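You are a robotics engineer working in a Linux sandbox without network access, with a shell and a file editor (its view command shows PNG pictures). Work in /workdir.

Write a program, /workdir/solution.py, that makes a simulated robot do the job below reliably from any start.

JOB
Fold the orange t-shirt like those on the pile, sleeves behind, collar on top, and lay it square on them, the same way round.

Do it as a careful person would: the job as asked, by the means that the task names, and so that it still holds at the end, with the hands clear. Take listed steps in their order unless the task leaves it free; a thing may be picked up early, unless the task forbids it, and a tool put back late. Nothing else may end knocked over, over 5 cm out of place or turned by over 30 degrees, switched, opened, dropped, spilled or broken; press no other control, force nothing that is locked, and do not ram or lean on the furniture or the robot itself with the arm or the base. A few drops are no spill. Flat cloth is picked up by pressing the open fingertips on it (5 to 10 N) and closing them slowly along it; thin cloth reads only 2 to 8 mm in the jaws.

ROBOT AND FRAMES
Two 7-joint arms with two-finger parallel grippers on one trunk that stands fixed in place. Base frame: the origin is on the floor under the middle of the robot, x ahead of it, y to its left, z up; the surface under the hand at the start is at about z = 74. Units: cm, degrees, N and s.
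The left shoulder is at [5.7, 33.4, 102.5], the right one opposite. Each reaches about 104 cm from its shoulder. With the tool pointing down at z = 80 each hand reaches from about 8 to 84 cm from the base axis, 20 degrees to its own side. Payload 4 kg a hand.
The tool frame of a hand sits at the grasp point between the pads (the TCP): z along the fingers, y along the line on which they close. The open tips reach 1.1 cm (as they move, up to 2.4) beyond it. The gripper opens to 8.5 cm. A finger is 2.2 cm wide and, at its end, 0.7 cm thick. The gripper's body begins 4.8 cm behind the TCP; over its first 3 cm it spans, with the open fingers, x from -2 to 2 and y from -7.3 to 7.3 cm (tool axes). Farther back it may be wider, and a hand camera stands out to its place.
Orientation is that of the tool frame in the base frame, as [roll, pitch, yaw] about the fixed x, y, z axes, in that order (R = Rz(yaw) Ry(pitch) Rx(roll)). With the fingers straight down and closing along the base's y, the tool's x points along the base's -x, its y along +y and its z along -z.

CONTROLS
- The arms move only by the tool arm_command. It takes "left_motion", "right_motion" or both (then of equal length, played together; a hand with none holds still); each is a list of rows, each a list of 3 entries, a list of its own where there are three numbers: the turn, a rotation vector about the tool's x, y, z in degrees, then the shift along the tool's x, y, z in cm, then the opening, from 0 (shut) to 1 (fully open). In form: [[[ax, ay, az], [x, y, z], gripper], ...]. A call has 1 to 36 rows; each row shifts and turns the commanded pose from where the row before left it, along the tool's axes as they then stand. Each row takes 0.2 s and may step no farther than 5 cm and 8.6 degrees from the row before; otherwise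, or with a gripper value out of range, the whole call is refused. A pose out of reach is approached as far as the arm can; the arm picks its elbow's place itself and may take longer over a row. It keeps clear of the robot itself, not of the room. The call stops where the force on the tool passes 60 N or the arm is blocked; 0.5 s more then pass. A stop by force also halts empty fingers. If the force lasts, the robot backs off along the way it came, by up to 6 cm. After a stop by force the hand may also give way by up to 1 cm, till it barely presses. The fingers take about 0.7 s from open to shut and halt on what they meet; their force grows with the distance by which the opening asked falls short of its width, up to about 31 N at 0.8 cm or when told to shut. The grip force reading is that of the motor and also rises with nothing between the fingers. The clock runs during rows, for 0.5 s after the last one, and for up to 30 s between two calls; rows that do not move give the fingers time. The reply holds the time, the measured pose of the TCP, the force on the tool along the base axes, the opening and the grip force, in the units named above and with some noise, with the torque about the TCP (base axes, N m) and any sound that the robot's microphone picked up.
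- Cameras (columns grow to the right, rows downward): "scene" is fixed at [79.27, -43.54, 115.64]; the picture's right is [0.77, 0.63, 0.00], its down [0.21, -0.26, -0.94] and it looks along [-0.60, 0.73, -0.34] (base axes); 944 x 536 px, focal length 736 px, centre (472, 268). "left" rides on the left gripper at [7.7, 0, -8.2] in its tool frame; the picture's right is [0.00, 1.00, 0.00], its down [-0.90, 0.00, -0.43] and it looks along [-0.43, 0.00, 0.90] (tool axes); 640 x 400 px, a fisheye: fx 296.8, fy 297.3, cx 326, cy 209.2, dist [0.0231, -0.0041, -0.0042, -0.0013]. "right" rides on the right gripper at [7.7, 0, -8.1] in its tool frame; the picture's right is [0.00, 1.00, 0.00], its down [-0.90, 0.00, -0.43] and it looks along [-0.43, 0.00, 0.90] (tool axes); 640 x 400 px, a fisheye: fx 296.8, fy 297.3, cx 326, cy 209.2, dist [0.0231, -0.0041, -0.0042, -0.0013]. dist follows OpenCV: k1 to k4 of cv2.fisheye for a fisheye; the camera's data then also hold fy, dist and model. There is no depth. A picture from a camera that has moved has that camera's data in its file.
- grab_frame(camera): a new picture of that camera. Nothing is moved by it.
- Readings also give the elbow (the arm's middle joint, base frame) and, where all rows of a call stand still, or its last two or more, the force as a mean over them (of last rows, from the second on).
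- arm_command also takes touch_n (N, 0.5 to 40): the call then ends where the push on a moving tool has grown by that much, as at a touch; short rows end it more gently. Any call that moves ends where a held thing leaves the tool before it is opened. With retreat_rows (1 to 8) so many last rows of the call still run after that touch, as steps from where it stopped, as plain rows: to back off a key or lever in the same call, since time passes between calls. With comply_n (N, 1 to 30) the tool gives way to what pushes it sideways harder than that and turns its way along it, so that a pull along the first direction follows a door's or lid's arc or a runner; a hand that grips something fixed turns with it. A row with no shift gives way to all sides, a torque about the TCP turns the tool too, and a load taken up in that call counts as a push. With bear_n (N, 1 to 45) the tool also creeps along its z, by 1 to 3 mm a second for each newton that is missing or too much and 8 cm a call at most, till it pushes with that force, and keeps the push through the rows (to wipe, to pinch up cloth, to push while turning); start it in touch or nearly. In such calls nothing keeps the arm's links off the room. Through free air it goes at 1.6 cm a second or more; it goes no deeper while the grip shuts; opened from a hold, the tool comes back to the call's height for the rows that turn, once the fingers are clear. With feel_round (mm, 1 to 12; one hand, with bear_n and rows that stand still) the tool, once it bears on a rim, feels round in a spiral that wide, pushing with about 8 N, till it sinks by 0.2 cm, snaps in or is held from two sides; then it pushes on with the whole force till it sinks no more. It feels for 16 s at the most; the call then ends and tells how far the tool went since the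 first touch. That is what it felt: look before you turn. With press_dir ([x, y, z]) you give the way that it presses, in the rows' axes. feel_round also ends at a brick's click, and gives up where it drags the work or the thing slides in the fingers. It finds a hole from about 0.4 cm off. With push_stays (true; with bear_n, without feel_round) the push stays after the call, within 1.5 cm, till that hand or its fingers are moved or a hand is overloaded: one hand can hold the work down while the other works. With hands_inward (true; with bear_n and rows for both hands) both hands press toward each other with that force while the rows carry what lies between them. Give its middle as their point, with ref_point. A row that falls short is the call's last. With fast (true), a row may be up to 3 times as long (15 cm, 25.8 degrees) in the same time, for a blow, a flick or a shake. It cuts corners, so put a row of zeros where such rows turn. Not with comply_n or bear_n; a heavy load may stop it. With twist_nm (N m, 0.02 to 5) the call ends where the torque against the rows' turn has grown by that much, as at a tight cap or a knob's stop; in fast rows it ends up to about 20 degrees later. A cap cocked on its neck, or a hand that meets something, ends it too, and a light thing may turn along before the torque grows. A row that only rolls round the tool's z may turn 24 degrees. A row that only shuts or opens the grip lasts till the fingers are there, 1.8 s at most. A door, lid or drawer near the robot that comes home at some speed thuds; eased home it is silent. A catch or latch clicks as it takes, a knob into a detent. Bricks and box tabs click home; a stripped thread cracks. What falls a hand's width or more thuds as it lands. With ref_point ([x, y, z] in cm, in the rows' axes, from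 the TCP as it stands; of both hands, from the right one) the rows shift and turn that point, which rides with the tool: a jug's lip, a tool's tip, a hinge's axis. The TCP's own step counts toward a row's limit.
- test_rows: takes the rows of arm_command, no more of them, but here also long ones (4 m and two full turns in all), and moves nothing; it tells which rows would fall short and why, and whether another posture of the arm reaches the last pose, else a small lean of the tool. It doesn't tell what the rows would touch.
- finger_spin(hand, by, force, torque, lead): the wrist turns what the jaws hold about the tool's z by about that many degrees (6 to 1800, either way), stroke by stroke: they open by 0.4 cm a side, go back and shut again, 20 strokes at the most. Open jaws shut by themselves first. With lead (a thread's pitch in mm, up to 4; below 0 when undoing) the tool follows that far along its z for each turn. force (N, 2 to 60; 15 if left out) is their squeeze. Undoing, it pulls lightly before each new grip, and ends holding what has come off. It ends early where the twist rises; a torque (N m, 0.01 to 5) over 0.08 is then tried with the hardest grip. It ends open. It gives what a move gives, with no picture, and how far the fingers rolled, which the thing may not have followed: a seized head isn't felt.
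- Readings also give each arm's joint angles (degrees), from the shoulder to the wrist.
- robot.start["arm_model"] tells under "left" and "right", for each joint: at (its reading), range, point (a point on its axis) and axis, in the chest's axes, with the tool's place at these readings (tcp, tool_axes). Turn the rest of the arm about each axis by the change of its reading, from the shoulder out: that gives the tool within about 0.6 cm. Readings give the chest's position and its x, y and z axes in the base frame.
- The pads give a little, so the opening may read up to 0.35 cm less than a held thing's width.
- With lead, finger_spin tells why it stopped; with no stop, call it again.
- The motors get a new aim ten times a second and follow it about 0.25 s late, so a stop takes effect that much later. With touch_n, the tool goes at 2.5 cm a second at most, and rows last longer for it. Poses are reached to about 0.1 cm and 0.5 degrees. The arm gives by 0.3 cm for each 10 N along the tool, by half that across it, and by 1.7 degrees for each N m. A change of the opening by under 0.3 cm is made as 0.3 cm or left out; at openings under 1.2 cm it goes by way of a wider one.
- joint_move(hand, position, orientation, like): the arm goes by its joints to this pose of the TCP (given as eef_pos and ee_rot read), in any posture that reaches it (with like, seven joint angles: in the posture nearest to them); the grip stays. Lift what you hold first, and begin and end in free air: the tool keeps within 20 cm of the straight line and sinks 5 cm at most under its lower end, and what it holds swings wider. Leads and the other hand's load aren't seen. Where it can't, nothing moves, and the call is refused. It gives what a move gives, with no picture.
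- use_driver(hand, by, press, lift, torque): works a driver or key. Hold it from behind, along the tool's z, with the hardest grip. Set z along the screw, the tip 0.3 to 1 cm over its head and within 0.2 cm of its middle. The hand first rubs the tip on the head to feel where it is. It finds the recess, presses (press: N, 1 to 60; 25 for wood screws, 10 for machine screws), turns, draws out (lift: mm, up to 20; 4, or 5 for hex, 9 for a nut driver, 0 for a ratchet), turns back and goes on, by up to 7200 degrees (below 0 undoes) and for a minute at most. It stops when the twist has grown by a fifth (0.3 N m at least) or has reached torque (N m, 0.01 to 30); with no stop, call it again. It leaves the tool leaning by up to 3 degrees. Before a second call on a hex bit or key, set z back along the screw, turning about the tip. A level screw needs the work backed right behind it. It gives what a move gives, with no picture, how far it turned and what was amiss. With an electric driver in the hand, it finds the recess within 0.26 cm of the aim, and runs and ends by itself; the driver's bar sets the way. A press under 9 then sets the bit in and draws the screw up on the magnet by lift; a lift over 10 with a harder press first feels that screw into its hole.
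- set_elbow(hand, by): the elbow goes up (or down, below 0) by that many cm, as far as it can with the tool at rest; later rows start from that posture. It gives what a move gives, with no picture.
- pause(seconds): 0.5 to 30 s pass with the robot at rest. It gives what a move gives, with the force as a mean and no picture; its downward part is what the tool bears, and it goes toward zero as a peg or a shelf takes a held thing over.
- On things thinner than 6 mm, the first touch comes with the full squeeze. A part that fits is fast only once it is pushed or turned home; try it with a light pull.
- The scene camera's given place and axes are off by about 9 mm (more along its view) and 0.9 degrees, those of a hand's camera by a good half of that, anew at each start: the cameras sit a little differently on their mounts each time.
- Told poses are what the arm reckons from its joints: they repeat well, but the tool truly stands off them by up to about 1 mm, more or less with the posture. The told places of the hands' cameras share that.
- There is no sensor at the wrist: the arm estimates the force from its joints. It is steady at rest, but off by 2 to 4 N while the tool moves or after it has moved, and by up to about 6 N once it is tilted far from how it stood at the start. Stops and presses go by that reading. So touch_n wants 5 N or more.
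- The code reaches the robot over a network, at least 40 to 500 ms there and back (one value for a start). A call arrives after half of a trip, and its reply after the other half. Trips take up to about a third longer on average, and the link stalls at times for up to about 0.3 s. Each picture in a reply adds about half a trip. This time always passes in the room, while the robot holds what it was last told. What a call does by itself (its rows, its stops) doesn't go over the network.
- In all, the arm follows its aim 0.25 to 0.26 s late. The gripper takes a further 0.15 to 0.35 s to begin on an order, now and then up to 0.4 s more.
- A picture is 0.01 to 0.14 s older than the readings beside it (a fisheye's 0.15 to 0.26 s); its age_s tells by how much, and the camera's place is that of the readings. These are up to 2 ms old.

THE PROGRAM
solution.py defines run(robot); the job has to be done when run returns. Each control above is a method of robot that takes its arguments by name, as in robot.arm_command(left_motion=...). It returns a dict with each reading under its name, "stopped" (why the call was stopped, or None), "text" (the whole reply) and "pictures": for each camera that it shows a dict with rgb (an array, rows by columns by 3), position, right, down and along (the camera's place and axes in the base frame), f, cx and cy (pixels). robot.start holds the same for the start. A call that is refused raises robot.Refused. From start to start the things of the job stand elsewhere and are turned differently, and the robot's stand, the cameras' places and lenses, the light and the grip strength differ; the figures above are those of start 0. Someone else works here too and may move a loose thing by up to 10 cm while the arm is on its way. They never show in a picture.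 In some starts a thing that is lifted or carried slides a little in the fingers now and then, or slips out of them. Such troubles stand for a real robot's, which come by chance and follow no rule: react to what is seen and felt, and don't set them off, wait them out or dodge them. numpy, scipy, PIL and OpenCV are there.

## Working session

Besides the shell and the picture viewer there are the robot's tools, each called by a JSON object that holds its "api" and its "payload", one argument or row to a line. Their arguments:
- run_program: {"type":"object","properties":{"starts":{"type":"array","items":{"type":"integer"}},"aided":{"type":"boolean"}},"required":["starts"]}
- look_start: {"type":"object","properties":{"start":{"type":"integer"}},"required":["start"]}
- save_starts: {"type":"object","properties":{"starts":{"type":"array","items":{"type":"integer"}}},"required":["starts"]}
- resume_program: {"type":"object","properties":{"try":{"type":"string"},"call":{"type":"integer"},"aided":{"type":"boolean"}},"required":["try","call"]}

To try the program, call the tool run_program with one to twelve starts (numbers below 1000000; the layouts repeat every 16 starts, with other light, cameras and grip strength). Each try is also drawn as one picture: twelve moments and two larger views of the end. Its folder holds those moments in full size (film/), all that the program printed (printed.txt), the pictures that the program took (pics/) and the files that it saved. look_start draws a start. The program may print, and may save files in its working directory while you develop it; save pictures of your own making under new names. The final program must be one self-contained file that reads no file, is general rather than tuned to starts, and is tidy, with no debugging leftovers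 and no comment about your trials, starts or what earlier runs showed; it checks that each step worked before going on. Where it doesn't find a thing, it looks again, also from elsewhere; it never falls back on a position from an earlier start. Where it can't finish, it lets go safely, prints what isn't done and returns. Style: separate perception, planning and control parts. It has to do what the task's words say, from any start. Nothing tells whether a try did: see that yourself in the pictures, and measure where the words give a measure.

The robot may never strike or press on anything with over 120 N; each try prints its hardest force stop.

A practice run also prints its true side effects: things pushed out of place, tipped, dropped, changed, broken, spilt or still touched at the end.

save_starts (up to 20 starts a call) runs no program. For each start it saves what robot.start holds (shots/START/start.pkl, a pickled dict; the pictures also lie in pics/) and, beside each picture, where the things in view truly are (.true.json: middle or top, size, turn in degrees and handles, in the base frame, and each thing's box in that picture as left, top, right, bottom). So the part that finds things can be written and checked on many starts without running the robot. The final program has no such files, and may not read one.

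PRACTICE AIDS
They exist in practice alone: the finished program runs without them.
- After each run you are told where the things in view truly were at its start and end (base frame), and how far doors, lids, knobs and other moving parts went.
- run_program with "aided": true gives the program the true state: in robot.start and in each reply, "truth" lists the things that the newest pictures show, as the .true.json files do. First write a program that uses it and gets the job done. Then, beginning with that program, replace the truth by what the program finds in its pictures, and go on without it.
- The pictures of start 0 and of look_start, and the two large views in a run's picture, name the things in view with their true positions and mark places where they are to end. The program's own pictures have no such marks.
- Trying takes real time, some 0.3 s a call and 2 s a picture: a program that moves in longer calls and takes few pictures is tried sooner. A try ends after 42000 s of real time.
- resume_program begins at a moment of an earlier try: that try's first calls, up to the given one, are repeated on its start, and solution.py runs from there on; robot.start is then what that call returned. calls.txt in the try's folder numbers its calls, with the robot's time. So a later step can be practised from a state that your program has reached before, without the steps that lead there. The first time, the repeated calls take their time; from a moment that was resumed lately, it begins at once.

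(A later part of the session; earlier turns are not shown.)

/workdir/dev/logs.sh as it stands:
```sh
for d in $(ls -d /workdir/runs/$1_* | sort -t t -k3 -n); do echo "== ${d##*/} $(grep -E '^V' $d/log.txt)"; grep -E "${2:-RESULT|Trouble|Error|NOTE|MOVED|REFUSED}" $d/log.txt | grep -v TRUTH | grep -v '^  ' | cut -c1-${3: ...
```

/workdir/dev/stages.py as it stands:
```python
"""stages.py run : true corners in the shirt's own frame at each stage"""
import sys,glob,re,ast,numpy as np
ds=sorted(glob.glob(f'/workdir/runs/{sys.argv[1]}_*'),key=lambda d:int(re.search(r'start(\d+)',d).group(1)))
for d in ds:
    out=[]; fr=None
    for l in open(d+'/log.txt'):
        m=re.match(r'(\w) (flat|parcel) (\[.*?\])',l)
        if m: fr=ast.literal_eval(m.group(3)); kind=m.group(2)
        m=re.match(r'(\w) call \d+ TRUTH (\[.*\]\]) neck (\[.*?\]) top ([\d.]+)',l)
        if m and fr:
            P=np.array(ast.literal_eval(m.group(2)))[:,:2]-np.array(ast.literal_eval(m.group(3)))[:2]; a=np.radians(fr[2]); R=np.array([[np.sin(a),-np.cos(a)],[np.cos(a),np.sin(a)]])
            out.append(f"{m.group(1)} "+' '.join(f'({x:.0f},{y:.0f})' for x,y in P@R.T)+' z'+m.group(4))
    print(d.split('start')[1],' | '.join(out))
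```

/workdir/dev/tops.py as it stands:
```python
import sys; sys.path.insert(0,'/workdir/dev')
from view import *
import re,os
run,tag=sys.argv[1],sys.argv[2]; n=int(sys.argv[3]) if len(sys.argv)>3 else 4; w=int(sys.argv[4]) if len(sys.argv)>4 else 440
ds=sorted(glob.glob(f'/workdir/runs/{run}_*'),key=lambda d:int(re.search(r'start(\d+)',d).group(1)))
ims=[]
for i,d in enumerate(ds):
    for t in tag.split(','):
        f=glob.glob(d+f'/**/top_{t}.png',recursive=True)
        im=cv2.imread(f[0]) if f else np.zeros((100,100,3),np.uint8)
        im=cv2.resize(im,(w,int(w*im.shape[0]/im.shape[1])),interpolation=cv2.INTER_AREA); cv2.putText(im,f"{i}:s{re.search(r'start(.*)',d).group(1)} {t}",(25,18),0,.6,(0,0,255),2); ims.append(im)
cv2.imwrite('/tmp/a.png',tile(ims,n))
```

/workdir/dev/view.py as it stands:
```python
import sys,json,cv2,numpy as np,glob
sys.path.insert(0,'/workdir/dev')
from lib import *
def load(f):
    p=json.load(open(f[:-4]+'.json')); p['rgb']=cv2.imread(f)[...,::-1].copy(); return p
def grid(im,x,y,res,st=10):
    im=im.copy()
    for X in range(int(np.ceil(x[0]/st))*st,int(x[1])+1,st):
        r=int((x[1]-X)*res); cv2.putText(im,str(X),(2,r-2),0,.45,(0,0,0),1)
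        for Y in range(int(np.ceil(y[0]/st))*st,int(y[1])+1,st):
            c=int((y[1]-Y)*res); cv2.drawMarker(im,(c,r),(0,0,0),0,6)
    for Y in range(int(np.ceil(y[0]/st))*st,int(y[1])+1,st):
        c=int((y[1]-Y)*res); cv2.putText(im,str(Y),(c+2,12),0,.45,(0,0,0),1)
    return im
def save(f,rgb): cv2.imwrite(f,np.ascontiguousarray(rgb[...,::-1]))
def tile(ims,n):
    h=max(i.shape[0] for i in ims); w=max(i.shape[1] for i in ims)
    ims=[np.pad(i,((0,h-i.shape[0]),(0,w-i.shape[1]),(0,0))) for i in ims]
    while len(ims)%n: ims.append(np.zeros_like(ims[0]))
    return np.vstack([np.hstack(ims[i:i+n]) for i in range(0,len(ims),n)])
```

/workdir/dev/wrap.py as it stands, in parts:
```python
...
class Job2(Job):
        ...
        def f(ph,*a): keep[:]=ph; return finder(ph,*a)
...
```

{"api": "run_program", "payload": {
  "starts": [0,1,2,3,4,5,6,7,8,9,10,11],
  "aided": true
}}

```text
start 0: the program ran to its end; ended at 170 s after 77 calls; force stops 0; side effects: none; picture: runs/015_start0/film.png
truly, at the start (base frame, cm): orange t-shirt middle [39.6, 1.7, 74.9], its own corners (two of the hem, then the upper outer ends) [[42.4, 3.5, 74.8], [49.3, 11.9, 75.5], [49.6, -20.0, 74.1], [49.1, 9.2, 74.8]], the middle of its top edge [51.7, 5.7, 74.2], 46% lying open; o letter block middle [45.8, -33.0, 77.1], turned -109.0 degrees; w letter block middle [38.0, -33.0, 77.1], turned -88.0 degrees; h letter block middle [53.6, -33.0, 77.1], turned -99.0 degrees; r letter block middle [45.8, -40.5, 77.1], turned 83.0 degrees; p letter block middle [38.0, -40.5, 77.1], turned -75.0 degrees; e letter block middle [53.6, -40.5, 77.1], turned -95.0 degrees; folded orange t-shirt middle [70.8, -4.6, 77.1], turned -79.0 degrees; folded orange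 t-shirt middle [71.8, -3.4, 75.0], turned -81.0 degrees
truly, at the end (base frame, cm): orange t-shirt middle [69.0, -5.1, 79.5], its own corners (two of the hem, then the upper outer ends) [[76.0, 2.6, 78.5], [77.3, -9.4, 79.2], [72.7, -0.1, 80.3], [72.5, -5.9, 78.7]], the middle of its top edge [80.9, -2.5, 78.3], 30% lying open; h letter block middle [53.6, -33.0, 77.1], turned -99.0 degrees; o letter block middle [45.8, -33.0, 77.1], turned -109.0 degrees; folded orange t-shirt middle [70.8, -4.6, 77.1], turned -79.0 degrees; folded orange t-shirt middle [71.8, -3.4, 75.0], turned -81.0 degrees; e letter block middle [53.6, -40.5, 77.1], turned -95.0 degrees; w letter block middle [38.0, -33.0, 77.1], turned -88.0 degrees; r letter block middle [45.8, -40.5, 77.1], turned 83.0 degrees; p letter block middle [38.0, -40.5, 77.1], turned -75.0 degrees; e letter block middle [53.6, -48.0, 77.1], turned -83.0 degrees; stepped sign base middle [64.0, -48.0, 78.1], turned -90.0 degrees; r letter block middle [45.8, -48.0, 77.1], turned -82.0 degrees; e letter block middle [38.0, -48.0, 77.1], turned 95.0 degrees

start 1: the program ran to its end; ended at 164 s after 77 calls; force stops 0; side effects: none; picture: runs/015_start1/film.png
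truly, at the start (base frame, cm): orange t-shirt middle [39.8, -3.9, 74.9], its own corners (two of the hem, then the upper outer ends) [[42.8, -2.6, 74.8], [51.2, 4.5, 75.5], [45.8, -27.0, 74.1], [50.5, 1.9, 74.8]], the middle of its top edge [52.5, -2.0, 74.2], 46% lying open; o letter block middle [45.8, -38.0, 77.1], turned -109.0 degrees; h letter block middle [53.6, -38.0, 77.1], turned -99.0 degrees; w letter block middle [38.0, -38.0, 77.1], turned -88.0 degrees; r letter block middle [45.8, -45.5, 77.1], turned 83.0 degrees; e letter block middle [53.6, -45.5, 77.1], turned -95.0 degrees; p letter block middle [38.0, -45.5, 77.1], turned -75.0 degrees; r letter block middle [45.8, -53.0, 77.1], turned -82.0 degrees; e letter block middle [53.6, -53.0, 77.1], turned -83.0 degrees; e letter block middle [38.0, -53.0, 77.1], turned 95.0 degrees; folded orange t-shirt middle [72.0, -5.2, 77.1], turned -106.0 degrees; stepped sign base middle [64.0, -53.0, 78.1], turned -90.0 degrees; folded orange t-shirt middle [73.0, -5.2, 75.0], turned -109.0 degrees; t letter block middle [53.6, -60.5, 77.1], turned -92.0 degrees
truly, at the end (base frame, cm): orange t-shirt middle [70.6, -5.0, 79.4], its own corners (two of the hem, then the upper outer ends) [[79.6, 0.3, 79.1], [77.2, -12.9, 79.2], [76.0, -3.5, 80.4], [74.9, -8.5, 78.7]], the middle of its top edge [81.9, -9.3, 78.3], 31% lying open; h letter block middle [53.6, -38.0, 77.1], turned -99.0 degrees; o letter block middle [45.8, -38.0, 77.1], turned -109.0 degrees; e letter block middle [53.6, -45.5, 77.1], turned -95.0 degrees; w letter block middle [38.0, -38.0, 77.1], turned -88.0 degrees; r letter block middle [45.8, -45.5, 77.1], turned 83.0 degrees; p letter block middle [38.0, -45.5, 77.1], turned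 -75.0 degrees; e letter block middle [53.6, -53.0, 77.1], turned -83.0 degrees; stepped sign base middle [64.0, -53.0, 78.1], turned -90.0 degrees

start 2: the program ran to its end; ended at 174 s after 77 calls; force stops 0; side effects: none; picture: runs/015_start2/film.png
truly, at the start (base frame, cm): orange t-shirt middle [38.0, -4.5, 74.9], its own corners (two of the hem, then the upper outer ends) [[40.8, -2.9, 74.8], [48.5, 4.9, 75.6], [46.0, -27.0, 74.1], [48.1, 2.2, 74.8]], the middle of its top edge [50.4, -1.4, 74.2], 46% lying open; h letter block middle [53.6, -38.0, 77.1], turned -99.0 degrees; o letter block middle [45.8, -38.0, 77.1], turned -109.0 degrees; w letter block middle [38.0, -38.0, 77.1], turned -88.0 degrees; e letter block middle [53.6, -45.5, 77.1], turned -95.0 degrees; r letter block middle [45.8, -45.5, 77.1], turned 83.0 degrees; folded orange t-shirt middle [71.8, -11.9, 77.1], turned -71.0 degrees; p letter block middle [38.0, -45.5, 77.1], turned -75.0 degrees; folded orange t-shirt middle [72.6, -11.0, 75.0], turned -73.0 degrees; r letter block middle [45.8, -53.0, 77.1], turned -82.0 degrees; e letter block middle [53.6, -53.0, 77.1], turned -83.0 degrees; e letter block middle [38.0, -53.0, 77.1], turned 96.0 degrees; yellow bar towel middle [70.6, 50.1, 74.4], its own corners [[65.9, 68.7, 74.1], [73.0, 55.1, 74.3], [72.6, 42.0, 74.3], [65.7, 62.0, 74.2]], 44% lying open
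truly, at the end (base frame, cm): orange t-shirt middle [70.3, -11.7, 79.4], its own corners (two of the hem, then the upper outer ends) [[75.1, 1.0, 75.7], [81.8, -13.2, 79.0], [74.0, -6.5, 80.7], [75.1, -13.1, 79.1]], the middle of its top edge [79.5, -7.4, 78.6], 27% lying open; h letter block middle [53.6, -38.0, 77.1], turned -99.0 degrees; o letter block middle [45.8, -38.0, 77.1], turned -109.0 degrees; folded orange t-shirt middle [71.8, -11.9, 77.1], turned -71.0 degrees; e letter block middle [53.6, -45.5, 77.1], turned -95.0 degrees; folded orange t-shirt middle [72.6, -11.0, 75.0], turned -73.0 degrees; w letter block middle [38.0, -38.0, 77.1], turned -88.0 degrees; r letter block middle [45.8, -45.5, 77.1], turned 83.0 degrees; p letter block middle [38.0, -45.5, 77.1], turned -75.0 degrees; e letter block middle [53.6, -53.0, 77.1], turned -83.0 degrees; stepped sign base middle [64.0, -53.0, 78.1], turned -90.0 degrees; r letter block middle [45.8, -53.0, 77.1], turned -82.0 degrees; e letter block middle [38.0, -53.0, 77.1], turned 96.0 degrees; t letter block middle [53.6, -60.5, 77.1], turned -92.0 degrees

start 3: the program ran to its end; ended at 157 s after 77 calls; force stops 0; side effects: none; picture: runs/015_start3/film.png
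truly, at the start (base frame, cm): orange t-shirt middle [42.1, 5.6, 74.9], its own corners (two of the hem, then the upper outer ends) [[44.9, 7.2, 74.8], [52.7, 14.9, 75.6], [50.1, -16.9, 74.1], [52.2, 12.3, 74.8]], the middle of its top edge [54.5, 8.6, 74.2], 46% lying open; yellow bar towel middle [70.6, 50.0, 74.4], its own corners [[65.9, 68.7, 74.1], [73.0, 55.0, 74.3], [72.6, 41.9, 74.3], [65.7, 62.0, 74.2]], 44% lying open; o letter block middle [45.8, -38.0, 77.1], turned -109.0 degrees; w letter block middle [38.0, -38.0, 77.1], turned -88.0 degrees; h letter block middle [53.6, -38.0, 77.1], turned -99.0 degrees; p letter block middle [38.0, -45.5, 77.1], turned -75.0 degrees; r letter block middle [45.8, -45.5, 77.1], turned 83.0 degrees; e letter block middle [53.6, -45.5, 77.1], turned -95.0 degrees; folded orange t-shirt middle [71.8, -7.1, 77.1], turned -65.0 degrees
truly, at the end (base frame, cm): orange t-shirt middle [70.1, -8.4, 79.3], its own corners (two of the hem, then the upper outer ends) [[76.6, 2.5, 78.8], [83.0, -10.7, 78.9], [70.5, -2.4, 80.1], [74.9, -11.9, 79.1]], the middle of its top edge [80.3, -4.0, 78.3], 28% lying open; h letter block middle [53.6, -38.0, 77.1], turned -99.0 degrees; folded orange t-shirt middle [71.4, -7.2, 77.1], turned -65.0 degrees; o letter block middle [45.8, -38.0, 77.1], turned -109.0 degrees; folded orange t-shirt middle [72.2, -6.7, 75.0], turned -67.0 degrees; e letter block middle [53.6, -45.5, 77.1], turned -95.0 degrees; w letter block middle [38.0, -38.0, 77.1], turned -88.0 degrees; r letter block middle [45.8, -45.5, 77.1], turned 83.0 degrees; p letter block middle [38.0, -45.5, 77.1], turned -75.0 degrees; e letter block middle [53.6, -53.0, 77.1], turned -83.0 degrees; stepped sign base middle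 [64.0, -53.0, 78.1], turned -90.0 degrees; r letter block middle [45.8, -53.0, 77.1], turned -82.0 degrees

start 4: the program ran to its end; ended at 179 s after 77 calls; force stops 0; side effects: none; picture: runs/015_start4/film.png
truly, at the start (base frame, cm): orange t-shirt middle [39.0, -11.9, 74.9], its own corners (two of the hem, then the upper outer ends) [[41.7, -10.1, 74.8], [48.9, -1.9, 75.5], [48.4, -33.8, 74.1], [48.6, -4.6, 74.8]], the middle of its top edge [51.1, -8.1, 74.2], 46% lying open; o letter block middle [45.8, -48.0, 77.1], turned -109.0 degrees; h letter block middle [53.6, -48.0, 77.1], turned -99.0 degrees; w letter block middle [38.0, -48.0, 77.1], turned -88.0 degrees; folded orange t-shirt middle [74.1, -11.5, 77.1], turned -95.0 degrees; folded orange t-shirt middle [75.1, -11.6, 75.0], turned -98.0 degrees; r letter block middle [45.8, -55.5, 77.1], turned 83.0 degrees; e letter block middle [53.6, -55.5, 77.1], turned -95.0 degrees; p letter block middle [38.0, -55.5, 77.1], turned -75.0 degrees; yellow bar towel middle [70.6, 40.1, 74.4], its own corners [[65.9, 58.7, 74.1], [73.0, 45.1, 74.3], [72.6, 32.0, 74.3], [65.7, 52.0, 74.2]], 44% lying open; r letter block middle [45.8, -63.0, 77.1], turned -82.0 degrees
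truly, at the end (base frame, cm): orange t-shirt middle [72.2, -11.5, 79.5], its own corners (two of the hem, then the upper outer ends) [[80.7, -6.0, 78.6], [81.2, -17.6, 78.9], [77.8, -8.5, 80.9], [75.9, -16.3, 79.7]], the middle of its top edge [83.1, -14.1, 78.3], 29% lying open; folded orange t-shirt middle [73.6, -11.4, 77.1], turned -95.0 degrees; folded orange t-shirt middle [74.6, -11.6, 75.0], turned -97.0 degrees; h letter block middle [53.6, -48.0, 77.1], turned -99.0 degrees; o letter block middle [45.8, -48.0, 77.1], turned -109.0 degrees; e letter block middle [53.6, -55.5, 77.1], turned -95.0 degrees; w letter block middle [38.0, -48.0, 77.1], turned -88.0 degrees; r letter block middle [45.8, -55.5, 77.1], turned 83.0 degrees

start 5: the program ran to its end; ended at 165 s after 77 calls; force stops 0; side effects: none; picture: runs/015_start5/film.png
truly, at the start (base frame, cm): orange t-shirt middle [33.8, 8.5, 74.9], its own corners (two of the hem, then the upper outer ends) [[36.5, 10.2, 74.9], [43.7, 18.5, 75.5], [43.2, -13.4, 74.1], [43.4, 15.8, 74.8]], the middle of its top edge [46.0, 12.3, 74.2], 46% lying open; folded orange t-shirt middle [71.0, -0.3, 77.1], turned -68.0 degrees; h letter block middle [48.6, -28.0, 77.1], turned -99.0 degrees; folded orange t-shirt middle [71.8, 0.5, 75.0], turned -71.0 degrees; o letter block middle [40.8, -28.0, 77.1], turned -109.0 degrees; e letter block middle [48.6, -35.5, 77.1], turned -95.0 degrees; w letter block middle [33.0, -28.0, 77.1], turned -88.0 degrees; r letter block middle [40.8, -35.5, 77.1], turned 83.0 degrees; yellow bar towel middle [65.6, 60.0, 74.4], its own corners [[60.9, 78.7, 74.1], [68.0, 65.0, 74.3], [67.6, 51.9, 74.3], [60.7, 72.0, 74.2]], 44% lying open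; p letter block middle [33.0, -35.5, 77.1], turned -75.0 degrees; e letter block middle [48.6, -43.0, 77.1], turned -83.0 degrees; stepped sign base middle [59.0, -43.0, 78.1], turned -90.0 degrees; r letter block middle [40.8, -43.0, 77.1], turned -82.0 degrees
truly, at the end (base frame, cm): orange t-shirt middle [69.7, -0.9, 79.6], its own corners (two of the hem, then the upper outer ends) [[72.7, 10.5, 76.1], [80.4, -4.1, 79.3], [73.2, 4.2, 81.0], [74.5, -3.8, 79.1]], the middle of its top edge [80.4, 2.4, 78.3], 30% lying open; h letter block middle [48.6, -28.0, 77.1], turned -99.0 degrees; folded orange t-shirt middle [71.0, -0.3, 77.1], turned -68.0 degrees; o letter block middle [40.8, -28.0, 77.1], turned -109.0 degrees; folded orange t-shirt middle [71.8, 0.5, 75.0], turned -71.0 degrees; e letter block middle [48.6, -35.5, 77.1], turned -95.0 degrees; r letter block middle [40.8, -35.5, 77.1], turned 83.0 degrees; w letter block middle [33.0, -28.0, 77.1], turned -88.0 degrees; stepped sign base middle [59.0, -43.0, 78.1], turned -90.0 degrees; e letter block middle [48.6, -43.0, 77.1], turned -83.0 degrees; p letter block middle [33.0, -35.5, 77.1], turned -75.0 degrees; r letter block middle [40.8, -43.0, 77.1], turned -82.0 degrees; leaflet middle [80.9, -43.0, 87.3], turned -90.0 degrees

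start 6: the program ran to its end; ended at 195 s after 77 calls; force stops 0; side effects: none; picture: runs/015_start6/film.png
truly, at the start (base frame, cm): orange t-shirt middle [35.7, -12.6, 74.9], its own corners (two of the hem, then the upper outer ends) [[38.5, -10.8, 74.8], [45.6, -2.5, 75.5], [45.4, -34.4, 74.1], [45.3, -5.2, 74.8]], the middle of its top edge [47.8, -8.7, 74.2], 46% lying open; h letter block middle [48.6, -48.0, 77.1], turned -99.0 degrees; o letter block middle [40.8, -48.0, 77.1], turned -109.0 degrees; e letter block middle [48.6, -55.5, 77.1], turned -95.0 degrees; r letter block middle [40.8, -55.5, 77.1], turned 83.0 degrees; w letter block middle [33.0, -48.0, 77.1], turned -88.0 degrees; p letter block middle [33.0, -55.5, 77.1], turned -75.0 degrees; e letter block middle [48.6, -63.0, 77.1], turned -83.0 degrees; r letter block middle [40.8, -63.0, 77.1], turned -82.0 degrees; stepped sign base middle [59.0, -63.0, 78.1], turned -90.0 degrees; e letter block middle [33.0, -63.0, 77.1], turned 96.0 degrees; t letter block middle [48.6, -70.5, 77.1], turned -92.0 degrees; folded orange t-shirt middle [68.3, -21.0, 77.1], turned -74.0 degrees; folded orange t-shirt middle [69.2, -19.8, 75.0], turned -76.0 degrees; leaflet middle [80.9, -63.0, 87.3], turned -90.0 degrees
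truly, at the end (base frame, cm): orange t-shirt middle [66.7, -21.7, 79.4], its own corners (two of the hem, then the upper outer ends) [[70.8, -10.6, 78.9], [75.1, -27.0, 79.3], [71.7, -18.7, 79.8], [71.4, -21.8, 78.8]], the middle of its top edge [78.9, -19.7, 78.3], 32% lying open; h letter block middle [48.6, -48.0, 77.1], turned -99.0 degrees; o letter block middle [40.8, -48.0, 77.1], turned -109.0 degrees; folded orange t-shirt middle [68.1, -21.0, 77.1], turned -74.0 degrees; e letter block middle [48.6, -55.5, 77.1], turned -95.0 degrees; folded orange t-shirt middle [69.1, -19.8, 75.0], turned -76.0 degrees; w letter block middle [33.0, -48.0, 77.1], turned -88.0 degrees; r letter block middle [40.8, -55.5, 77.1], turned 83.0 degrees; e letter block middle [48.6, -63.0, 77.1], turned -83.0 degrees; p letter block middle [33.0, -55.5, 77.1], turned -75.0 degrees; stepped sign base middle [59.0, -63.0, 78.1], turned -90.0 degrees; r letter block middle [40.8, -63.0, 77.1], turned -82.0 degrees; e letter block middle [33.0, -63.0, 77.1], turned 96.0 degrees; leaflet middle [80.9, -63.0, 87.3], turned -90.0 degrees

start 7: the program ran to its end; ended at 221 s after 90 calls; force stops 0; side effects: none; picture: runs/015_start7/film.png
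truly, at the start (base frame, cm): orange t-shirt middle [36.0, -6.8, 74.9], its own corners (two of the hem, then the upper outer ends) [[39.0, -5.4, 74.8], [47.0, 2.0, 75.5], [43.0, -29.7, 74.1], [46.4, -0.6, 74.8]], the middle of its top edge [48.5, -4.4, 74.2], 46% lying open; h letter block middle [48.6, -43.0, 77.1], turned -99.0 degrees; o letter block middle [40.8, -43.0, 77.1], turned -109.0 degrees; w letter block middle [33.0, -43.0, 77.1], turned -88.0 degrees; e letter block middle [48.6, -50.5, 77.1], turned -95.0 degrees; r letter block middle [40.8, -50.5, 77.1], turned 83.0 degrees; folded orange t-shirt middle [68.6, -14.3, 77.1], turned -93.0 degrees; p letter block middle [33.0, -50.5, 77.1], turned -75.0 degrees; folded orange t-shirt middle [69.6, -14.3, 75.0], turned -96.0 degrees; e letter block middle [48.6, -58.0, 77.1], turned -83.0 degrees; r letter block middle [40.8, -58.0, 77.1], turned -82.0 degrees; stepped sign base middle [59.0, -58.0, 78.1], turned -90.0 degrees; e letter block middle [33.0, -58.0, 77.1], turned 96.0 degrees; yellow bar towel middle [65.6, 45.1, 74.4], its own corners [[60.9, 63.7, 74.1], [68.0, 50.1, 74.3], [67.6, 37.0, 74.3], [60.7, 57.0, 74.2]], 44% lying open
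truly, at the end (base frame, cm): orange t-shirt middle [67.0, -14.3, 79.5], its own corners (two of the hem, then the upper outer ends) [[74.9, -6.4, 78.6], [74.2, -21.3, 79.1], [71.3, -10.0, 80.2], [71.4, -18.8, 78.7]], the middle of its top edge [78.7, -15.8, 78.3], 29% lying open; h letter block middle [48.6, -43.0, 77.1], turned -99.0 degrees; folded orange t-shirt middle [68.6, -14.3, 77.1], turned -93.0 degrees; o letter block middle [40.8, -43.0, 77.1], turned -109.0 degrees; folded orange t-shirt middle [69.6, -14.3, 75.0], turned -96.0 degrees; e letter block middle [48.6, -50.5, 77.1], turned -95.0 degrees; w letter block middle [33.0, -43.0, 77.1], turned -88.0 degrees; r letter block middle [40.8, -50.5, 77.1], turned 83.0 degrees; p letter block middle [33.0, -50.5, 77.1], turned -75.0 degrees; stepped sign base middle [59.0, -58.0, 78.1], turned -90.0 degrees; e letter block middle [48.6, -58.0, 77.1], turned -83.0 degrees; r letter block middle [40.8, -58.0, 77.1], turned -82.0 degrees

start 8: the program ran to its end; ended at 157 s after 77 calls; force stops 0; side effects: none; picture: runs/015_start8/film.png
truly, at the start (base frame, cm): orange t-shirt middle [34.2, 5.9, 74.9], its own corners (two of the hem, then the upper outer ends) [[37.1, 7.5, 74.8], [44.7, 15.3, 75.5], [42.4, -16.5, 74.1], [44.3, 12.7, 74.8]], the middle of its top edge [46.6, 9.0, 74.2], 46% lying open; h letter block middle [48.6, -38.0, 77.1], turned -99.0 degrees; o letter block middle [40.8, -38.0, 77.1], turned -109.0 degrees; e letter block middle [48.6, -45.5, 77.1], turned -95.0 degrees; w letter block middle [33.0, -38.0, 77.1], turned -88.0 degrees; r letter block middle [40.8, -45.5, 77.1], turned 83.0 degrees; folded orange t-shirt middle [68.3,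 -3.5, 77.1], turned -87.0 degrees; p letter block middle [33.0, -45.5, 77.1], turned -75.0 degrees; folded orange t-shirt middle [69.4, -2.9, 75.0], turned -89.0 degrees; e letter block middle [48.6, -53.0, 77.1], turned -83.0 degrees; r letter block middle [40.8, -53.0, 77.1], turned -82.0 degrees; stepped sign base middle [59.0, -53.0, 78.1], turned -90.0 degrees; yellow bar towel middle [65.6, 50.1, 74.4], its own corners [[60.9, 68.7, 74.1], [68.0, 55.1, 74.3], [67.6, 42.0, 74.3], [60.7, 62.0, 74.2]], 44% lying open; e letter block middle [33.0, -53.0, 77.1], turned 96.0 degrees
truly, at the end (base frame, cm): orange t-shirt middle [66.5, -3.8, 79.6], its own corners (two of the hem, then the upper outer ends) [[73.6, 2.9, 78.9], [73.4, -10.5, 78.5], [72.4, -0.3, 80.5], [71.5, -7.1, 79.5]], the middle of its top edge [78.7, -2.7, 78.3], 30% lying open; folded orange t-shirt middle [69.4, -2.9, 75.0], turned -89.0 degrees; h letter block middle [48.6, -38.0, 77.1], turned -99.0 degrees; o letter block middle [40.8, -38.0, 77.1], turned -109.0 degrees; e letter block middle [48.6, -45.5, 77.1], turned -95.0 degrees; w letter block middle [33.0, -38.0, 77.1], turned -88.0 degrees; r letter block middle [40.8, -45.5, 77.1], turned 83.0 degrees; p letter block middle [33.0, -45.5, 77.1], turned -75.0 degrees

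start 9: the program ran to its end; ended at 127 s after 51 calls; force stops 0; side effects: shop tee is still touched; picture: runs/015_start9/film.png
truly, at the start (base frame, cm): orange t-shirt middle [34.5, 4.4, 74.9], its own corners (two of the hem, then the upper outer ends) [[37.2, 6.2, 74.8], [44.1, 14.7, 75.5], [44.7, -17.3, 74.1], [43.9, 12.0, 74.8]], the middle of its top edge [46.6, 8.5, 74.2], 46% lying open; o letter block middle [40.8, -38.0, 77.1], turned -109.0 degrees; h letter block middle [48.6, -38.0, 77.1], turned -99.0 degrees; w letter block middle [33.0, -38.0, 77.1], turned -88.0 degrees; folded orange t-shirt middle [67.2, -12.7, 77.1], turned -71.0 degrees; folded orange t-shirt middle [68.1, -11.7, 75.0], turned -74.0 degrees; r letter block middle [40.8, -45.5, 77.1], turned 83.0 degrees; e letter block middle [48.6, -45.5, 77.1], turned -95.0 degrees; p letter block middle [33.0, -45.5, 77.1], turned -75.0 degrees
truly, at the end (base frame, cm): orange t-shirt middle [42.8, 6.1, 74.7], its own corners (two of the hem, then the upper outer ends) [[38.6, 28.1, 75.5], [47.5, 28.8, 76.0], [37.9, -4.8, 74.7], [46.6, -4.2, 76.7]], the middle of its top edge [42.7, -13.7, 74.2], 51% lying open; yellow bar towel middle [65.6, 50.1, 74.4], its own corners [[60.9, 68.7, 74.1], [68.0, 55.1, 74.3], [67.6, 42.0, 74.3], [60.7, 62.0, 74.2]], 44% lying open; folded orange t-shirt middle [68.1, -11.7, 75.0], turned -74.0 degrees; folded orange t-shirt middle [67.2, -12.7, 77.1], turned -71.0 degrees

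start 10: the program ran to its end; ended at 186 s after 77 calls; force stops 0; side effects: none; picture: runs/015_start10/film.png
truly, at the start (base frame, cm): orange t-shirt middle [38.0, 7.5, 74.9], its own corners (two of the hem, then the upper outer ends) [[40.8, 9.1, 74.8], [48.2, 17.2, 75.5], [46.8, -14.7, 74.1], [47.9, 14.5, 74.8]], the middle of its top edge [50.3, 10.9, 74.2], 46% lying open; h letter block middle [53.6, -28.0, 77.1], turned -99.0 degrees; o letter block middle [45.8, -28.0, 77.1], turned -109.0 degrees; w letter block middle [38.0, -28.0, 77.1], turned -88.0 degrees; e letter block middle [53.6, -35.5, 77.1], turned -95.0 degrees; folded orange t-shirt middle [74.1, 6.1, 77.1], turned -104.0 degrees; r letter block middle [45.8, -35.5, 77.1], turned 83.0 degrees; folded orange t-shirt middle [75.1, 6.1, 75.0], turned -106.0 degrees; p letter block middle [38.0, -35.5, 77.1], turned -75.0 degrees; yellow bar towel middle [70.6, 60.0, 74.4], its own corners [[65.9, 78.7, 74.1], [73.0, 65.0, 74.3], [72.6, 51.9, 74.3], [65.7, 72.0, 74.2]], 44% lying open; e letter block middle [53.6, -43.0, 77.1], turned -83.0 degrees; r letter block middle [45.8, -43.0, 77.1], turned -82.0 degrees; stepped sign base middle [64.0, -43.0, 78.1], turned -90.0 degrees; e letter block middle [38.0, -43.0, 77.1], turned 95.0 degrees
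truly, at the end (base frame, cm): orange t-shirt middle [72.4, 6.5, 79.5], its own corners (two of the hem, then the upper outer ends) [[81.6, 10.3, 78.6], [78.5, 0.5, 78.9], [78.0, 9.6, 80.4], [75.7, 1.2, 80.1]], the middle of its top edge [83.9, 3.4, 78.3], 30% lying open; folded orange t-shirt middle [74.1, 6.1, 77.1], turned -104.0 degrees; h letter block middle [53.6, -28.0, 77.1], turned -99.0 degrees; folded orange t-shirt middle [75.1, 6.1, 75.0], turned -106.0 degrees; o letter block middle [45.8, -28.0, 77.1], turned -109.0 degrees; e letter block middle [53.6, -35.5, 77.1], turned -95.0 degrees; w letter block middle [38.0, -28.0, 77.1], turned -88.0 degrees; r letter block middle [45.8, -35.5, 77.1], turned 83.0 degrees; p letter block middle [38.0, -35.5, 77.1], turned -75.0 degrees

start 11: the program ran to its end; ended at 145 s after 70 calls; force stops 0; side effects: shop tee is still touched; picture: runs/015_start11/film.png
truly, at the start (base frame, cm): orange t-shirt middle [43.4, -9.7, 74.9], its own corners (two of the hem, then the upper outer ends) [[46.3, -8.2, 74.8], [54.1, -0.6, 75.5], [51.0, -32.4, 74.1], [53.6, -3.3, 74.8]], the middle of its top edge [55.8, -7.0, 74.2], 46% lying open; w letter block middle [43.0, -48.0, 77.1], turned -88.0 degrees; o letter block middle [50.8, -48.0, 77.1], turned -109.0 degrees; h letter block middle [58.6, -48.0, 77.1], turned -99.0 degrees; p letter block middle [43.0, -55.5, 77.1], turned -75.0 degrees; folded orange t-shirt middle [76.0, -12.4, 77.1], turned -81.0 degrees; r letter block middle [50.8, -55.5, 77.1], turned 83.0 degrees; folded orange t-shirt middle [77.1, -11.3, 75.0], turned -83.0 degrees; e letter block middle [58.6, -55.5, 77.1], turned -95.0 degrees
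truly, at the end (base frame, cm): orange t-shirt middle [52.0, -1.5, 82.4], its own corners (two of the hem, then the upper outer ends) [[48.2, -4.8, 75.2], [58.8, -5.1, 75.3], [48.1, -0.7, 77.5], [57.0, -2.1, 78.2]], the middle of its top edge [54.3, -6.5, 74.2], 12% lying open; folded orange t-shirt middle [76.0, -12.4, 77.1], turned -81.0 degrees; folded orange t-shirt middle [77.1, -11.3, 75.0], turned -83.0 degrees
```

```bash
cd /workdir && cat > dev/brief.sh <<'E'
bash /workdir/dev/logs.sh $1 "${2:-RESULT|Trouble|Error|MOVED|NOTE|pinch call [4-9]|^[a-c] flat|parcel}" 330 | sed "s/{'left'.*//; s/RESULT pile err/R/; s/ len,rough//; s/pinch call/p/; s/, /,/g; s/ t [0-9.]*$//; s/ flat / /"
E
bash dev/brief.sh 015; python3 dev/tops.py 015 a,b,c,d 8 240
```

```text
== 015_start0 V 0 (-0.4,9) (0.9,0.45,1.3,0,4.5) (1.2,0.5,2.6)
a [46.8,-14.7,89.8] [42.3,0.6] sides [-15.3,9.6,-15.8,9.6] hem [3.4] area 1148
b [45.6,-14.6,89.5] [42.2,0.3] sides [-8.3,9.6,-9.3,9.6] hem [4.7] area 792
p 51 [(0.31,2.9),(0.15,5.7)] 
c parcel [46.5,-3.8,-86.8,18.9,22.0] area 398
p 69 [(0.65,11.9),(0.71,10.1)] 
R [-0.1,-0.3,0.6] centre [0.1,-1.9] neck [-0.1,10.3] corners [[-8.3,-11.6],[9.2,-11.0],[9.8,9.1],[-9.0,9.7]] own [[-6.1,6.5,78.5],[6.0,5.5,79.2],[-4.1,2.7,80.3],[1.6,1.4,78.7]] top 81.7
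== 015_start1 V 1 (-0.4,14) (1.2,0.5,1.5,30,4.5) (1.2,0.5,2.6)
a [48.6,-15.6,90.1] [42.6,0.8] sides [-15.0,9.1,-16.7,9.1] hem [4.8] area 1151
b [47.3,-15.3,89.6] [42.6,0.3] sides [-9.3,9.1,-9.2,9.1] hem [5.5] area 790
p 51 [(0.27,3.9),(0.24,5.7)] 
c parcel [46.4,-5.5,-86.2,19.8,21.6] area 407
p 69 [(0.56,9.1),(0.65,6.7)] 
R [-0.1,-0.1,0.4] centre [0.2,-1.4] neck [1.2,10.6] corners [[9.6,-10.7],[10.3,9.6],[-8.5,10.1],[-8.5,-11.2]] own [[-7.4,5.8,79.1],[6.0,7.1,79.2],[-2.7,3.4,80.4],[2.4,3.7,78.7]] top 81.5
== 015_start2 V 2 (-0.4,19) (0.9,0.45,1.3,0,4.5) (1.2,0.5,2.6)
a [47.6,-15.5,90.2] [40.8,15.0] sides [-16.5,9.0,-15.8,9.0] hem [19.8] area 1082
b [46.6,-15.2,89.6] [40.7,7.3] sides [-8.6,9.0,-8.8,9.0] hem [19.4] area 741
p 51 [(0.35,11.9),(0.2,4.7)] 
c parcel [47.6,-4.4,-86.8,18.5,20.9] area 380
p 69 [(0.6,8.3),(0.47,5.7)] 
R [-0.1,-0.3,0.6] centre [-0.7,-1.4] neck [-1.7,8.7] corners [[-8.1,-11.0],[7.8,-10.8],[9.0,8.6],[-11.1,9.0]] own [[-11.1,7.3,75.7],[4.5,9.0,79.0],[-4.4,3.8,80.7],[2.2,2.7,79.1]] top 81.5
== 015_start3 V 3 (0.6,9) (1.2,0.5,1.5,30,4.5) (1.2,0.5,2.6)
a [46.9,-15.2,88.9] [42.7,0.3] sides [-15.6,8.9,-16.5,8.9] hem [3.3] area 1149
b [45.6,-15.1,89.0] [42.7,0.3] sides [-8.6,9.1,-8.5,9.1] hem [4.0] area 763
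p 51 [(0.28,4.3),(0.25,5.9)] 
c parcel [45.5,-4.8,-90.8,18.7,21.3] area 387
p 69 [(0.68,9.8),(0.78,7.4)] 
R [-0.0,0.2,0.8] centre [0.5,-1.7] neck [0.9,9.4] corners [[-8.0,-11.0],[9.2,-10.7],[9.9,8.7],[-9.0,8.2]] own [[-6.6,8.8,78.8],[8.1,9.0,78.9],[-4.7,1.2,80.1],[5.7,1.2,79.1]] top 81.4
== 015_start4 V 4 (0.6,14) (0.9,0.45,1.3,0,4.5) (1.2,0.5,2.6)
a [50.5,-15.2,89.9] [42.4,0.6] sides [-16.1,8.5,-16.7,8.5] hem [6.0] area 1130
b [49.0,-15.5,88.3] [42.6,0.4] sides [-9.1,8.6,-9.3,8.6] hem [7.8] area 768
p 51 [(0.32,4.9),(0.24,4.7)] 
c parcel [49.4,-4.6,-88.5,18.0,21.6] area 373
p 69 [(0.88,10.4),(0.64,9.2)] 
R [-0.1,0.3,0.2] centre [0.2,-1.4] neck [1.9,9.7] corners [[8.0,-11.0],[9.7,9.6],[-7.2,10.2],[-7.9,-11.0]] own [[-6.0,6.6,78.6],[5.5,8.1,78.9],[-3.3,3.9,80.9],[4.7,2.7,79.7]] top 81.7
== 015_start5 V 5 (0.6,19) (1.2,0.5,1.5,30,4.5) (1.2,0.5,2.6)
a [45.5,-15.2,90.9] [41.1,13.8] sides [-15.5,9.0,-15.5,9.0] hem [24.1] area 1046
b [44.2,-15.2,90.3] [40.9,5.6] sides [-9.3,9.2,-7.6,9.2] hem [29.6] area 727
p 51 [(0.45,8.5),(0.2,4.4)] 
c parcel [45.1,-4.1,-86.9,19.0,21.7] area 404
p 69 [(0.53,7.8),(0.73,10.2)] 
R [-0.2,-0.1,0.1] centre [0.1,-1.4] neck [1.0,9.7] corners [[-9.6,-9.9],[8.8,-11.2],[10.0,9.0],[-7.8,10.1]] own [[-9.4,5.6,76.1],[7.0,7.3,79.3],[-3.3,3.7,81.0],[4.6,1.9,79.1]] top 82.1
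== 015_start6 V 6 (-0.4,9) (0.9,0.45,1.3,0,4.5) (1.2,0.5,2.6)
a [44.2,-15.1,90.2] [42.5,0.6] sides [-15.3,9.5,-16.2,9.5] hem [4.4] area 1156
b [42.7,-14.9,89.7] [42.4,0.3] sides [-9.4,9.4,-9.6,9.4] hem [4.7] area 809
p 51 [(0.29,2.2),(0.29,7.8)] 
c parcel [42.9,-4.2,-85.9,19.9,22.3] area 417
p 69 [(0.43,10.4),(0.68,9.6)] 
R [-0.2,-0.1,0.9] centre [0.3,-1.5] neck [1.7,10.7] corners [[-8.9,-10.8],[9.0,-10.7],[10.1,9.0],[-7.6,10.7]] own [[-9.3,5.5,78.9],[7.7,5.1,79.3],[-1.2,4.1,79.8],[1.7,3.0,78.8]] top 81.8
== 015_start7 V 7 (-0.4,14) (1.2,0.5,1.5,30,4.5) (1.2,0.5,2.6)
a [45.6,-15.4,91.2] [42.6,3.0] sides [-16.6,9.0,-15.5,9.0] hem [8.0] area 1118
b [44.3,-15.5,89.3] [42.7,2.8] sides [-18.2,8.8,-14.9,8.8] hem [7.0] area 1115
p 50 [(0.15,8.7),(0.25,6.6)] 
c [42.9,-15.7,88.0] [42.7,0.8] sides [-8.9,8.8,-9.7,8.8] hem [6.1] area 776
p 64 [(0.28,12.6),(0.25,5.1)] 
e parcel [42.7,-5.3,-93.2,19.5,22.2] area 404
p 82 [(0.68,8.5),(0.71,9.5)] 
R [-0.2,-0.1,0.7] centre [0.1,-1.6] neck [1.0,10.2] corners [[9.2,-10.8],[6.4,11.4],[-7.9,10.0],[-9.0,-10.2]] own [[-8.2,5.9,78.6],[6.7,6.0,79.1],[-4.4,2.5,80.2],[4.3,3.0,78.7]] top 81.6
== 015_start8 V 8 (-0.4,19) (0.9,0.45,1.3,0,4.5) (1.2,0.5,2.6)
a [45.1,-15.2,89.3] [42.5,0.5] sides [-16.5,8.7,-16.2,8.7] hem [6.3] area 1135
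b [43.8,-15.1,88.1] [42.6,0.4] sides [-8.8,8.6,-10.2,8.6] hem [8.8] area 779
p 51 [(0.29,5.0),(0.17,2.7)] 
c parcel [43.5,-4.8,-86.5,18.4,22.5] area 392
p 69 [(0.72,9.0),(0.53,8.5)] 
R [-0.2,-0.2,0.6] centre [0.2,-1.8] neck [-0.3,10.4] corners [[-8.6,-10.7],[8.7,-10.7],[9.7,9.6],[-9.2,9.6]] own [[-6.1,5.6,78.9],[7.3,4.7,78.5],[-3.0,4.3,80.5],[3.8,3.0,79.5]] top 81.9
== 015_start9 V 9 (0.6,9) (1.2,0.5,1.5,30,4.5) (1.2,0.5,2.6)
a [43.0,-15.2,89.8] [42.3,0.4] sides [-15.4,9.2,-16.1,9.2] hem [5.8] area 1134
b [42.2,-15.1,89.1] [42.2,0.6] sides [-8.8,9.1,-9.6,9.1] hem [8.9] area 782
NOTE 51 arm_command 127.0 stopped in row 4 (right hand): the held thing left the tool; the commanded pose is now the measured one ['stopped in row 4 (right hand): the held thing left the tool; the commanded pose is now the measured one']
<run_path>.Trouble: stopped in row 4 (right hand): the held thing left the tool; the commanded pose is now the measured one
== 015_start10 V 10 (0.6,14) (0.9,0.45,1.3,0,4.5) (1.2,0.5,2.6)
a [49.9,-14.8,90.6] [42.2,1.0] sides [-15.6,9.0,-15.5,9.0] hem [4.7] area 1127
b [48.5,-15.1,89.8] [42.5,0.4] sides [-8.7,9.2,-9.1,9.2] hem [4.7] area 779
p 51 [(0.31,6.4),(0.2,3.5)] 
c parcel [48.9,-4.5,-88.0,18.9,22.0] area 396
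p 69 [(0.73,7.1),(0.64,7.3)] 
R [-0.1,-0.1,0.6] centre [0.0,-1.7] neck [0.2,10.2] corners [[9.5,-10.2],[9.4,9.1],[-8.7,9.8],[-8.6,-10.7]] own [[-5.9,6.3,78.6],[4.4,5.6,78.9],[-4.3,2.9,80.4],[4.4,2.7,80.1]] top 82.4
== 015_start11 V 11 (0.6,19) (1.2,0.5,1.5,30,4.5) (1.2,0.5,2.6)
a [53.3,-15.9,89.5] [43.1,1.4] sides [-17.4,8.4,-15.8,8.4] hem [8.0] area 1130
b [52.5,-15.6,89.2] [42.8,0.3] sides [-8.5,8.1,-9.3,8.1] hem [7.4] area 740
p 51 [(0.33,5.7),(0.15,5.1)] 
c parcel [51.7,-5.5,-79.5,18.7,23.0] area 402
p 69 [(0.67,6.8),(0.7,6.3)] 
NOTE 70 arm_command 144.7 None ['left hand out of reach,approached as far as the arm can: row 7 (row 7: the arm would meet the other arm; short by 1.6 cm and 0.0 degrees)']
<run_path>.Trouble: the hands fell short of their way
```

View /tmp/a.png

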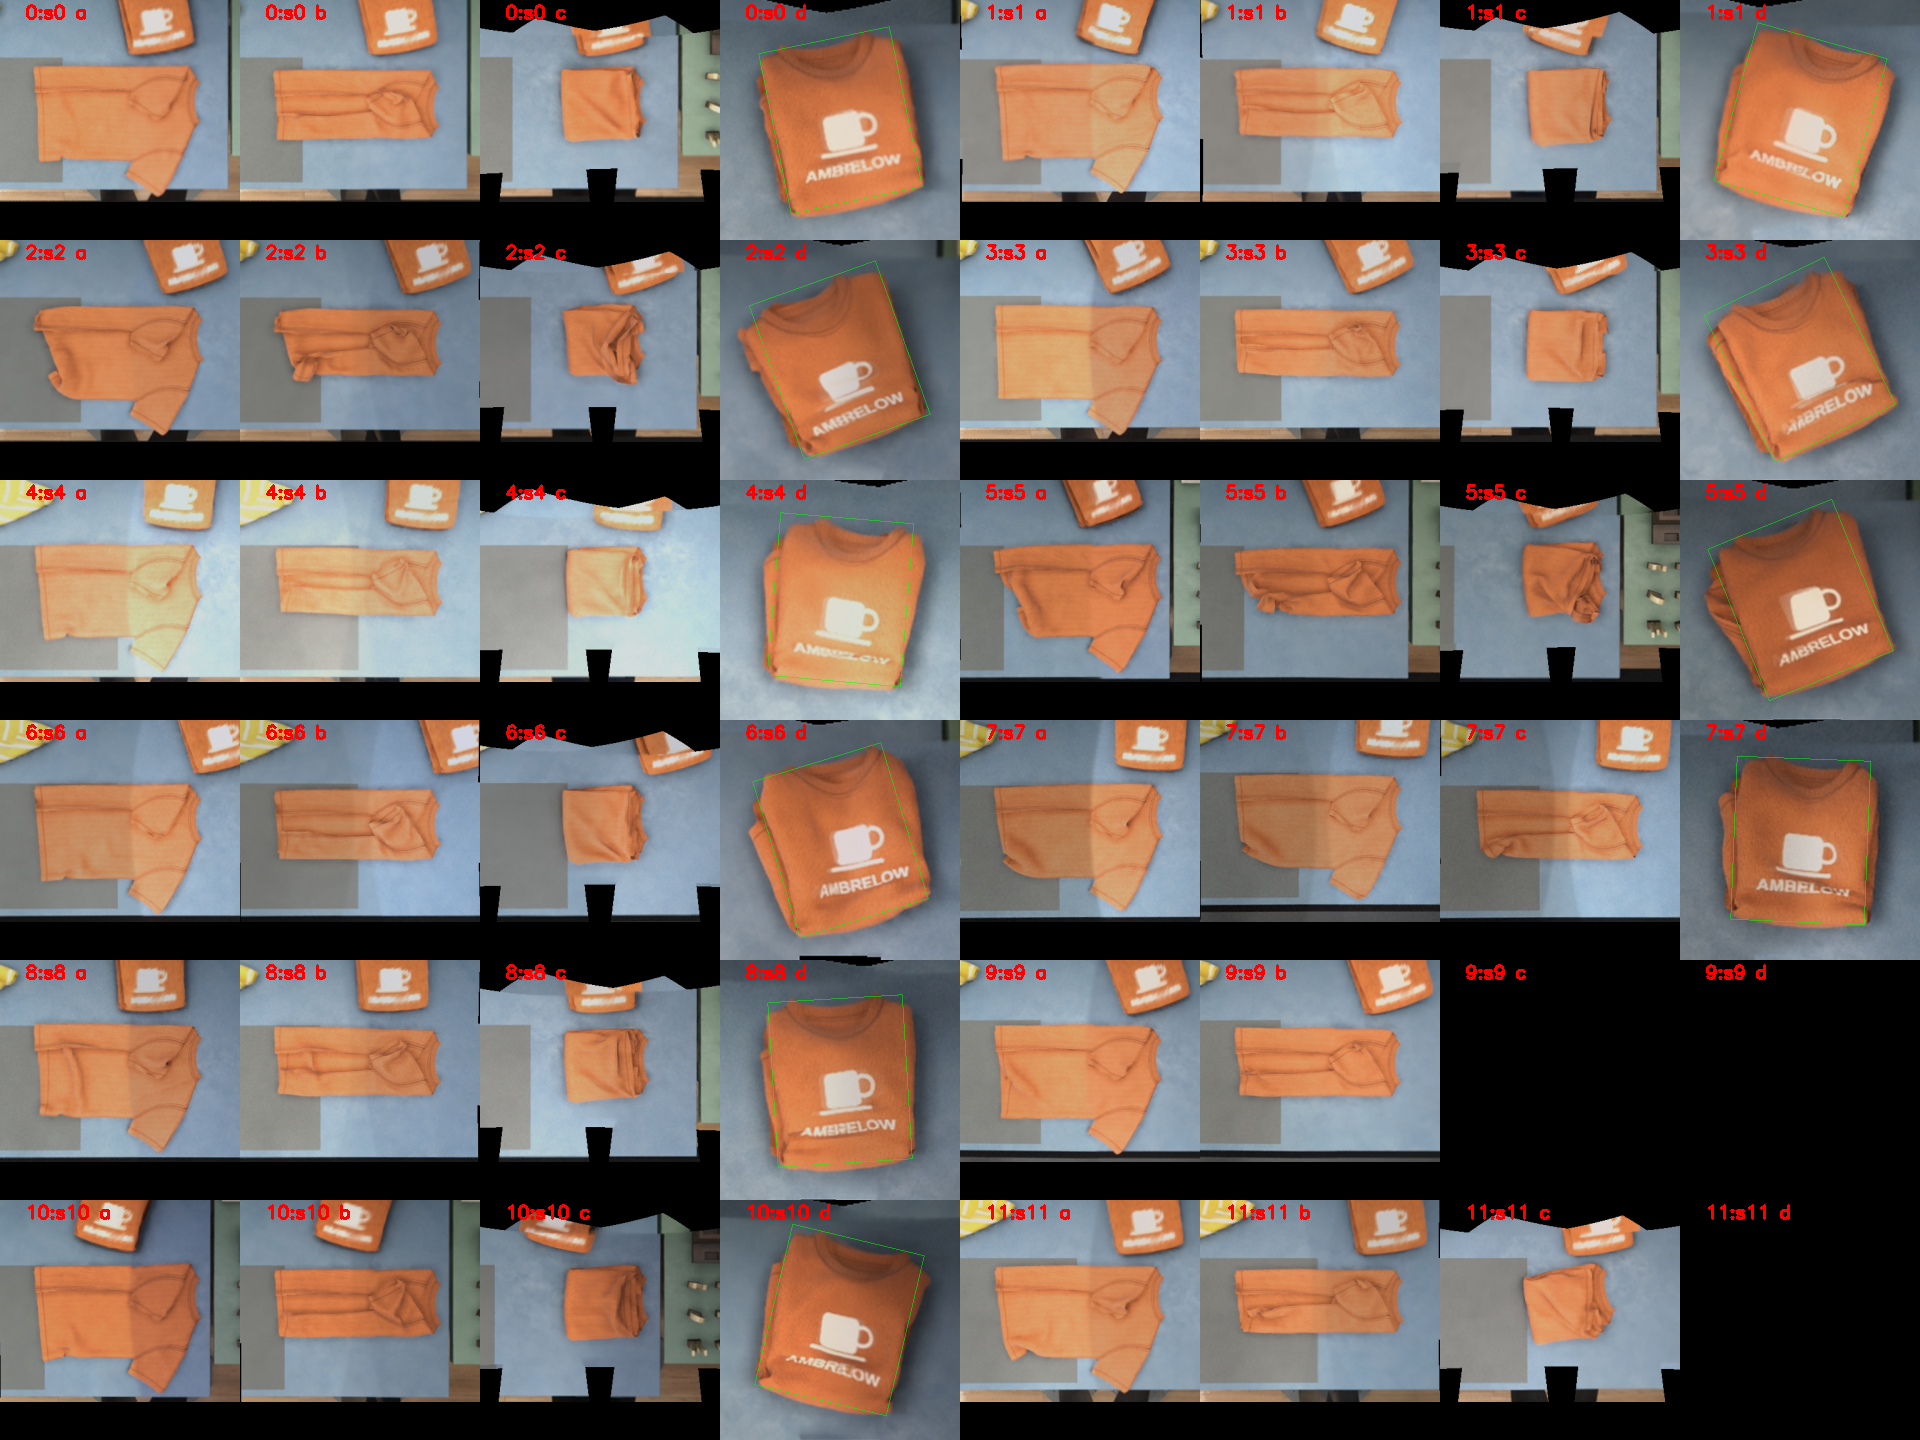

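```bash
cd /workdir && python3 dev/stages.py 015 | sed 's/.*| b/b/'; python3 - <<'E'
import sys; sys.path.insert(0,'/workdir/dev')
from view import *
ims=[]
for s in (0,1,3,6,8,10):
    im=cv2.imread(f'runs/015_start{s}/top_c.png'); h,w=im.shape[:2]
    im=cv2.resize(im[h//2-80:h//2+80,w//2-90:w//2+90],None,fx=2,fy=2,interpolation=cv2.INTER_CUBIC); cv2.putText(im,str(s),(25,18),0,.6,(0,0,255),2); ims.append(im)
for s in (3,6,7):
    fs=sorted(glob.glob(f'runs/015_start{s}/film/*.png')); print([f.split('/')[-1] for f in fs[7:]])
cv2.imwrite('/tmp/a.png',tile(ims,3))
E
grep -E "^(69|70|71|72) " runs/015_start{3,6}/calls.txt | cut -c1-60
```

```text
b (-3,41) (4,42) (-4,8) (1,10) z77.4 | c (3,-0) (-3,-1) (4,-8) (-1,-9) z77.7
b (-2,41) (3,43) (-5,9) (4,9) z76.8 | c (4,-1) (-3,1) (5,-9) (-4,-9) z78.2
b (-10,36) (4,43) (-5,9) (2,9) z78.1 | c (12,-1) (-2,2) (5,-9) (-3,-8) z80.1
b (-1,41) (3,42) (-5,9) (4,9) z77.3 | c (3,1) (-4,2) (5,-9) (-5,-9) z77.6
b (-2,41) (2,43) (-5,8) (5,9) z76.9 | c (2,-1) (-5,-1) (5,-8) (-5,-9) z78.1
b (-8,36) (3,43) (-5,9) (5,9) z78.5 | c (10,-2) (-2,0) (5,-8) (-4,-9) z78.8
b (-3,41) (3,42) (-5,8) (4,10) z77.5 | c (5,-1) (-2,-0) (5,-8) (-4,-9) z78.1
b (-11,40) (2,43) (-5,9) (-24,8) z76.7 | c (-7,40) (3,43) (-5,9) (5,9) z77.4 | e (7,-1) (-4,0) (6,-9) (-4,-9) z79.2
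b (-3,41) (2,43) (-5,8) (5,9) z77.3 | c (2,-1) (-4,-2) (4,-8) (-5,-9) z78.7
b (-3,41) (3,43) (-5,9) (4,9) z76.7
b (-3,41) (3,43) (-5,9) (6,9) z76.9 | c (3,-2) (-2,-0) (5,-9) (-6,-9) z78.5
b (-5,39) (2,43) (-5,9) (3,8) z77.4 | c (5,-3) (-5,-3) (5,-9) (-4,-8) z80.0
['07_107s.png', '08_121s.png', '09_136s.png', '10_157s.png', '11_157s.png']
['07_125s.png', '08_141s.png', '09_167s.png', '10_192s.png', '11_195s.png']
['07_147s.png', '08_166s.png', '09_186s.png', '10_219s.png', '11_221s.png']
runs/015_start3/calls.txt:69 141.3 s arm_command
runs/015_start3/calls.txt:70 149.2 s arm_command
runs/015_start3/calls.txt:71 150.8 s arm_command
runs/015_start3/calls.txt:72 153.3 s arm_command
runs/015_start6/calls.txt:69 174.4 s arm_command
runs/015_start6/calls.txt:70 182.7 s arm_command
runs/015_start6/calls.txt:71 185.6 s arm_command
runs/015_start6/calls.txt:72 187.8 s arm_command
```

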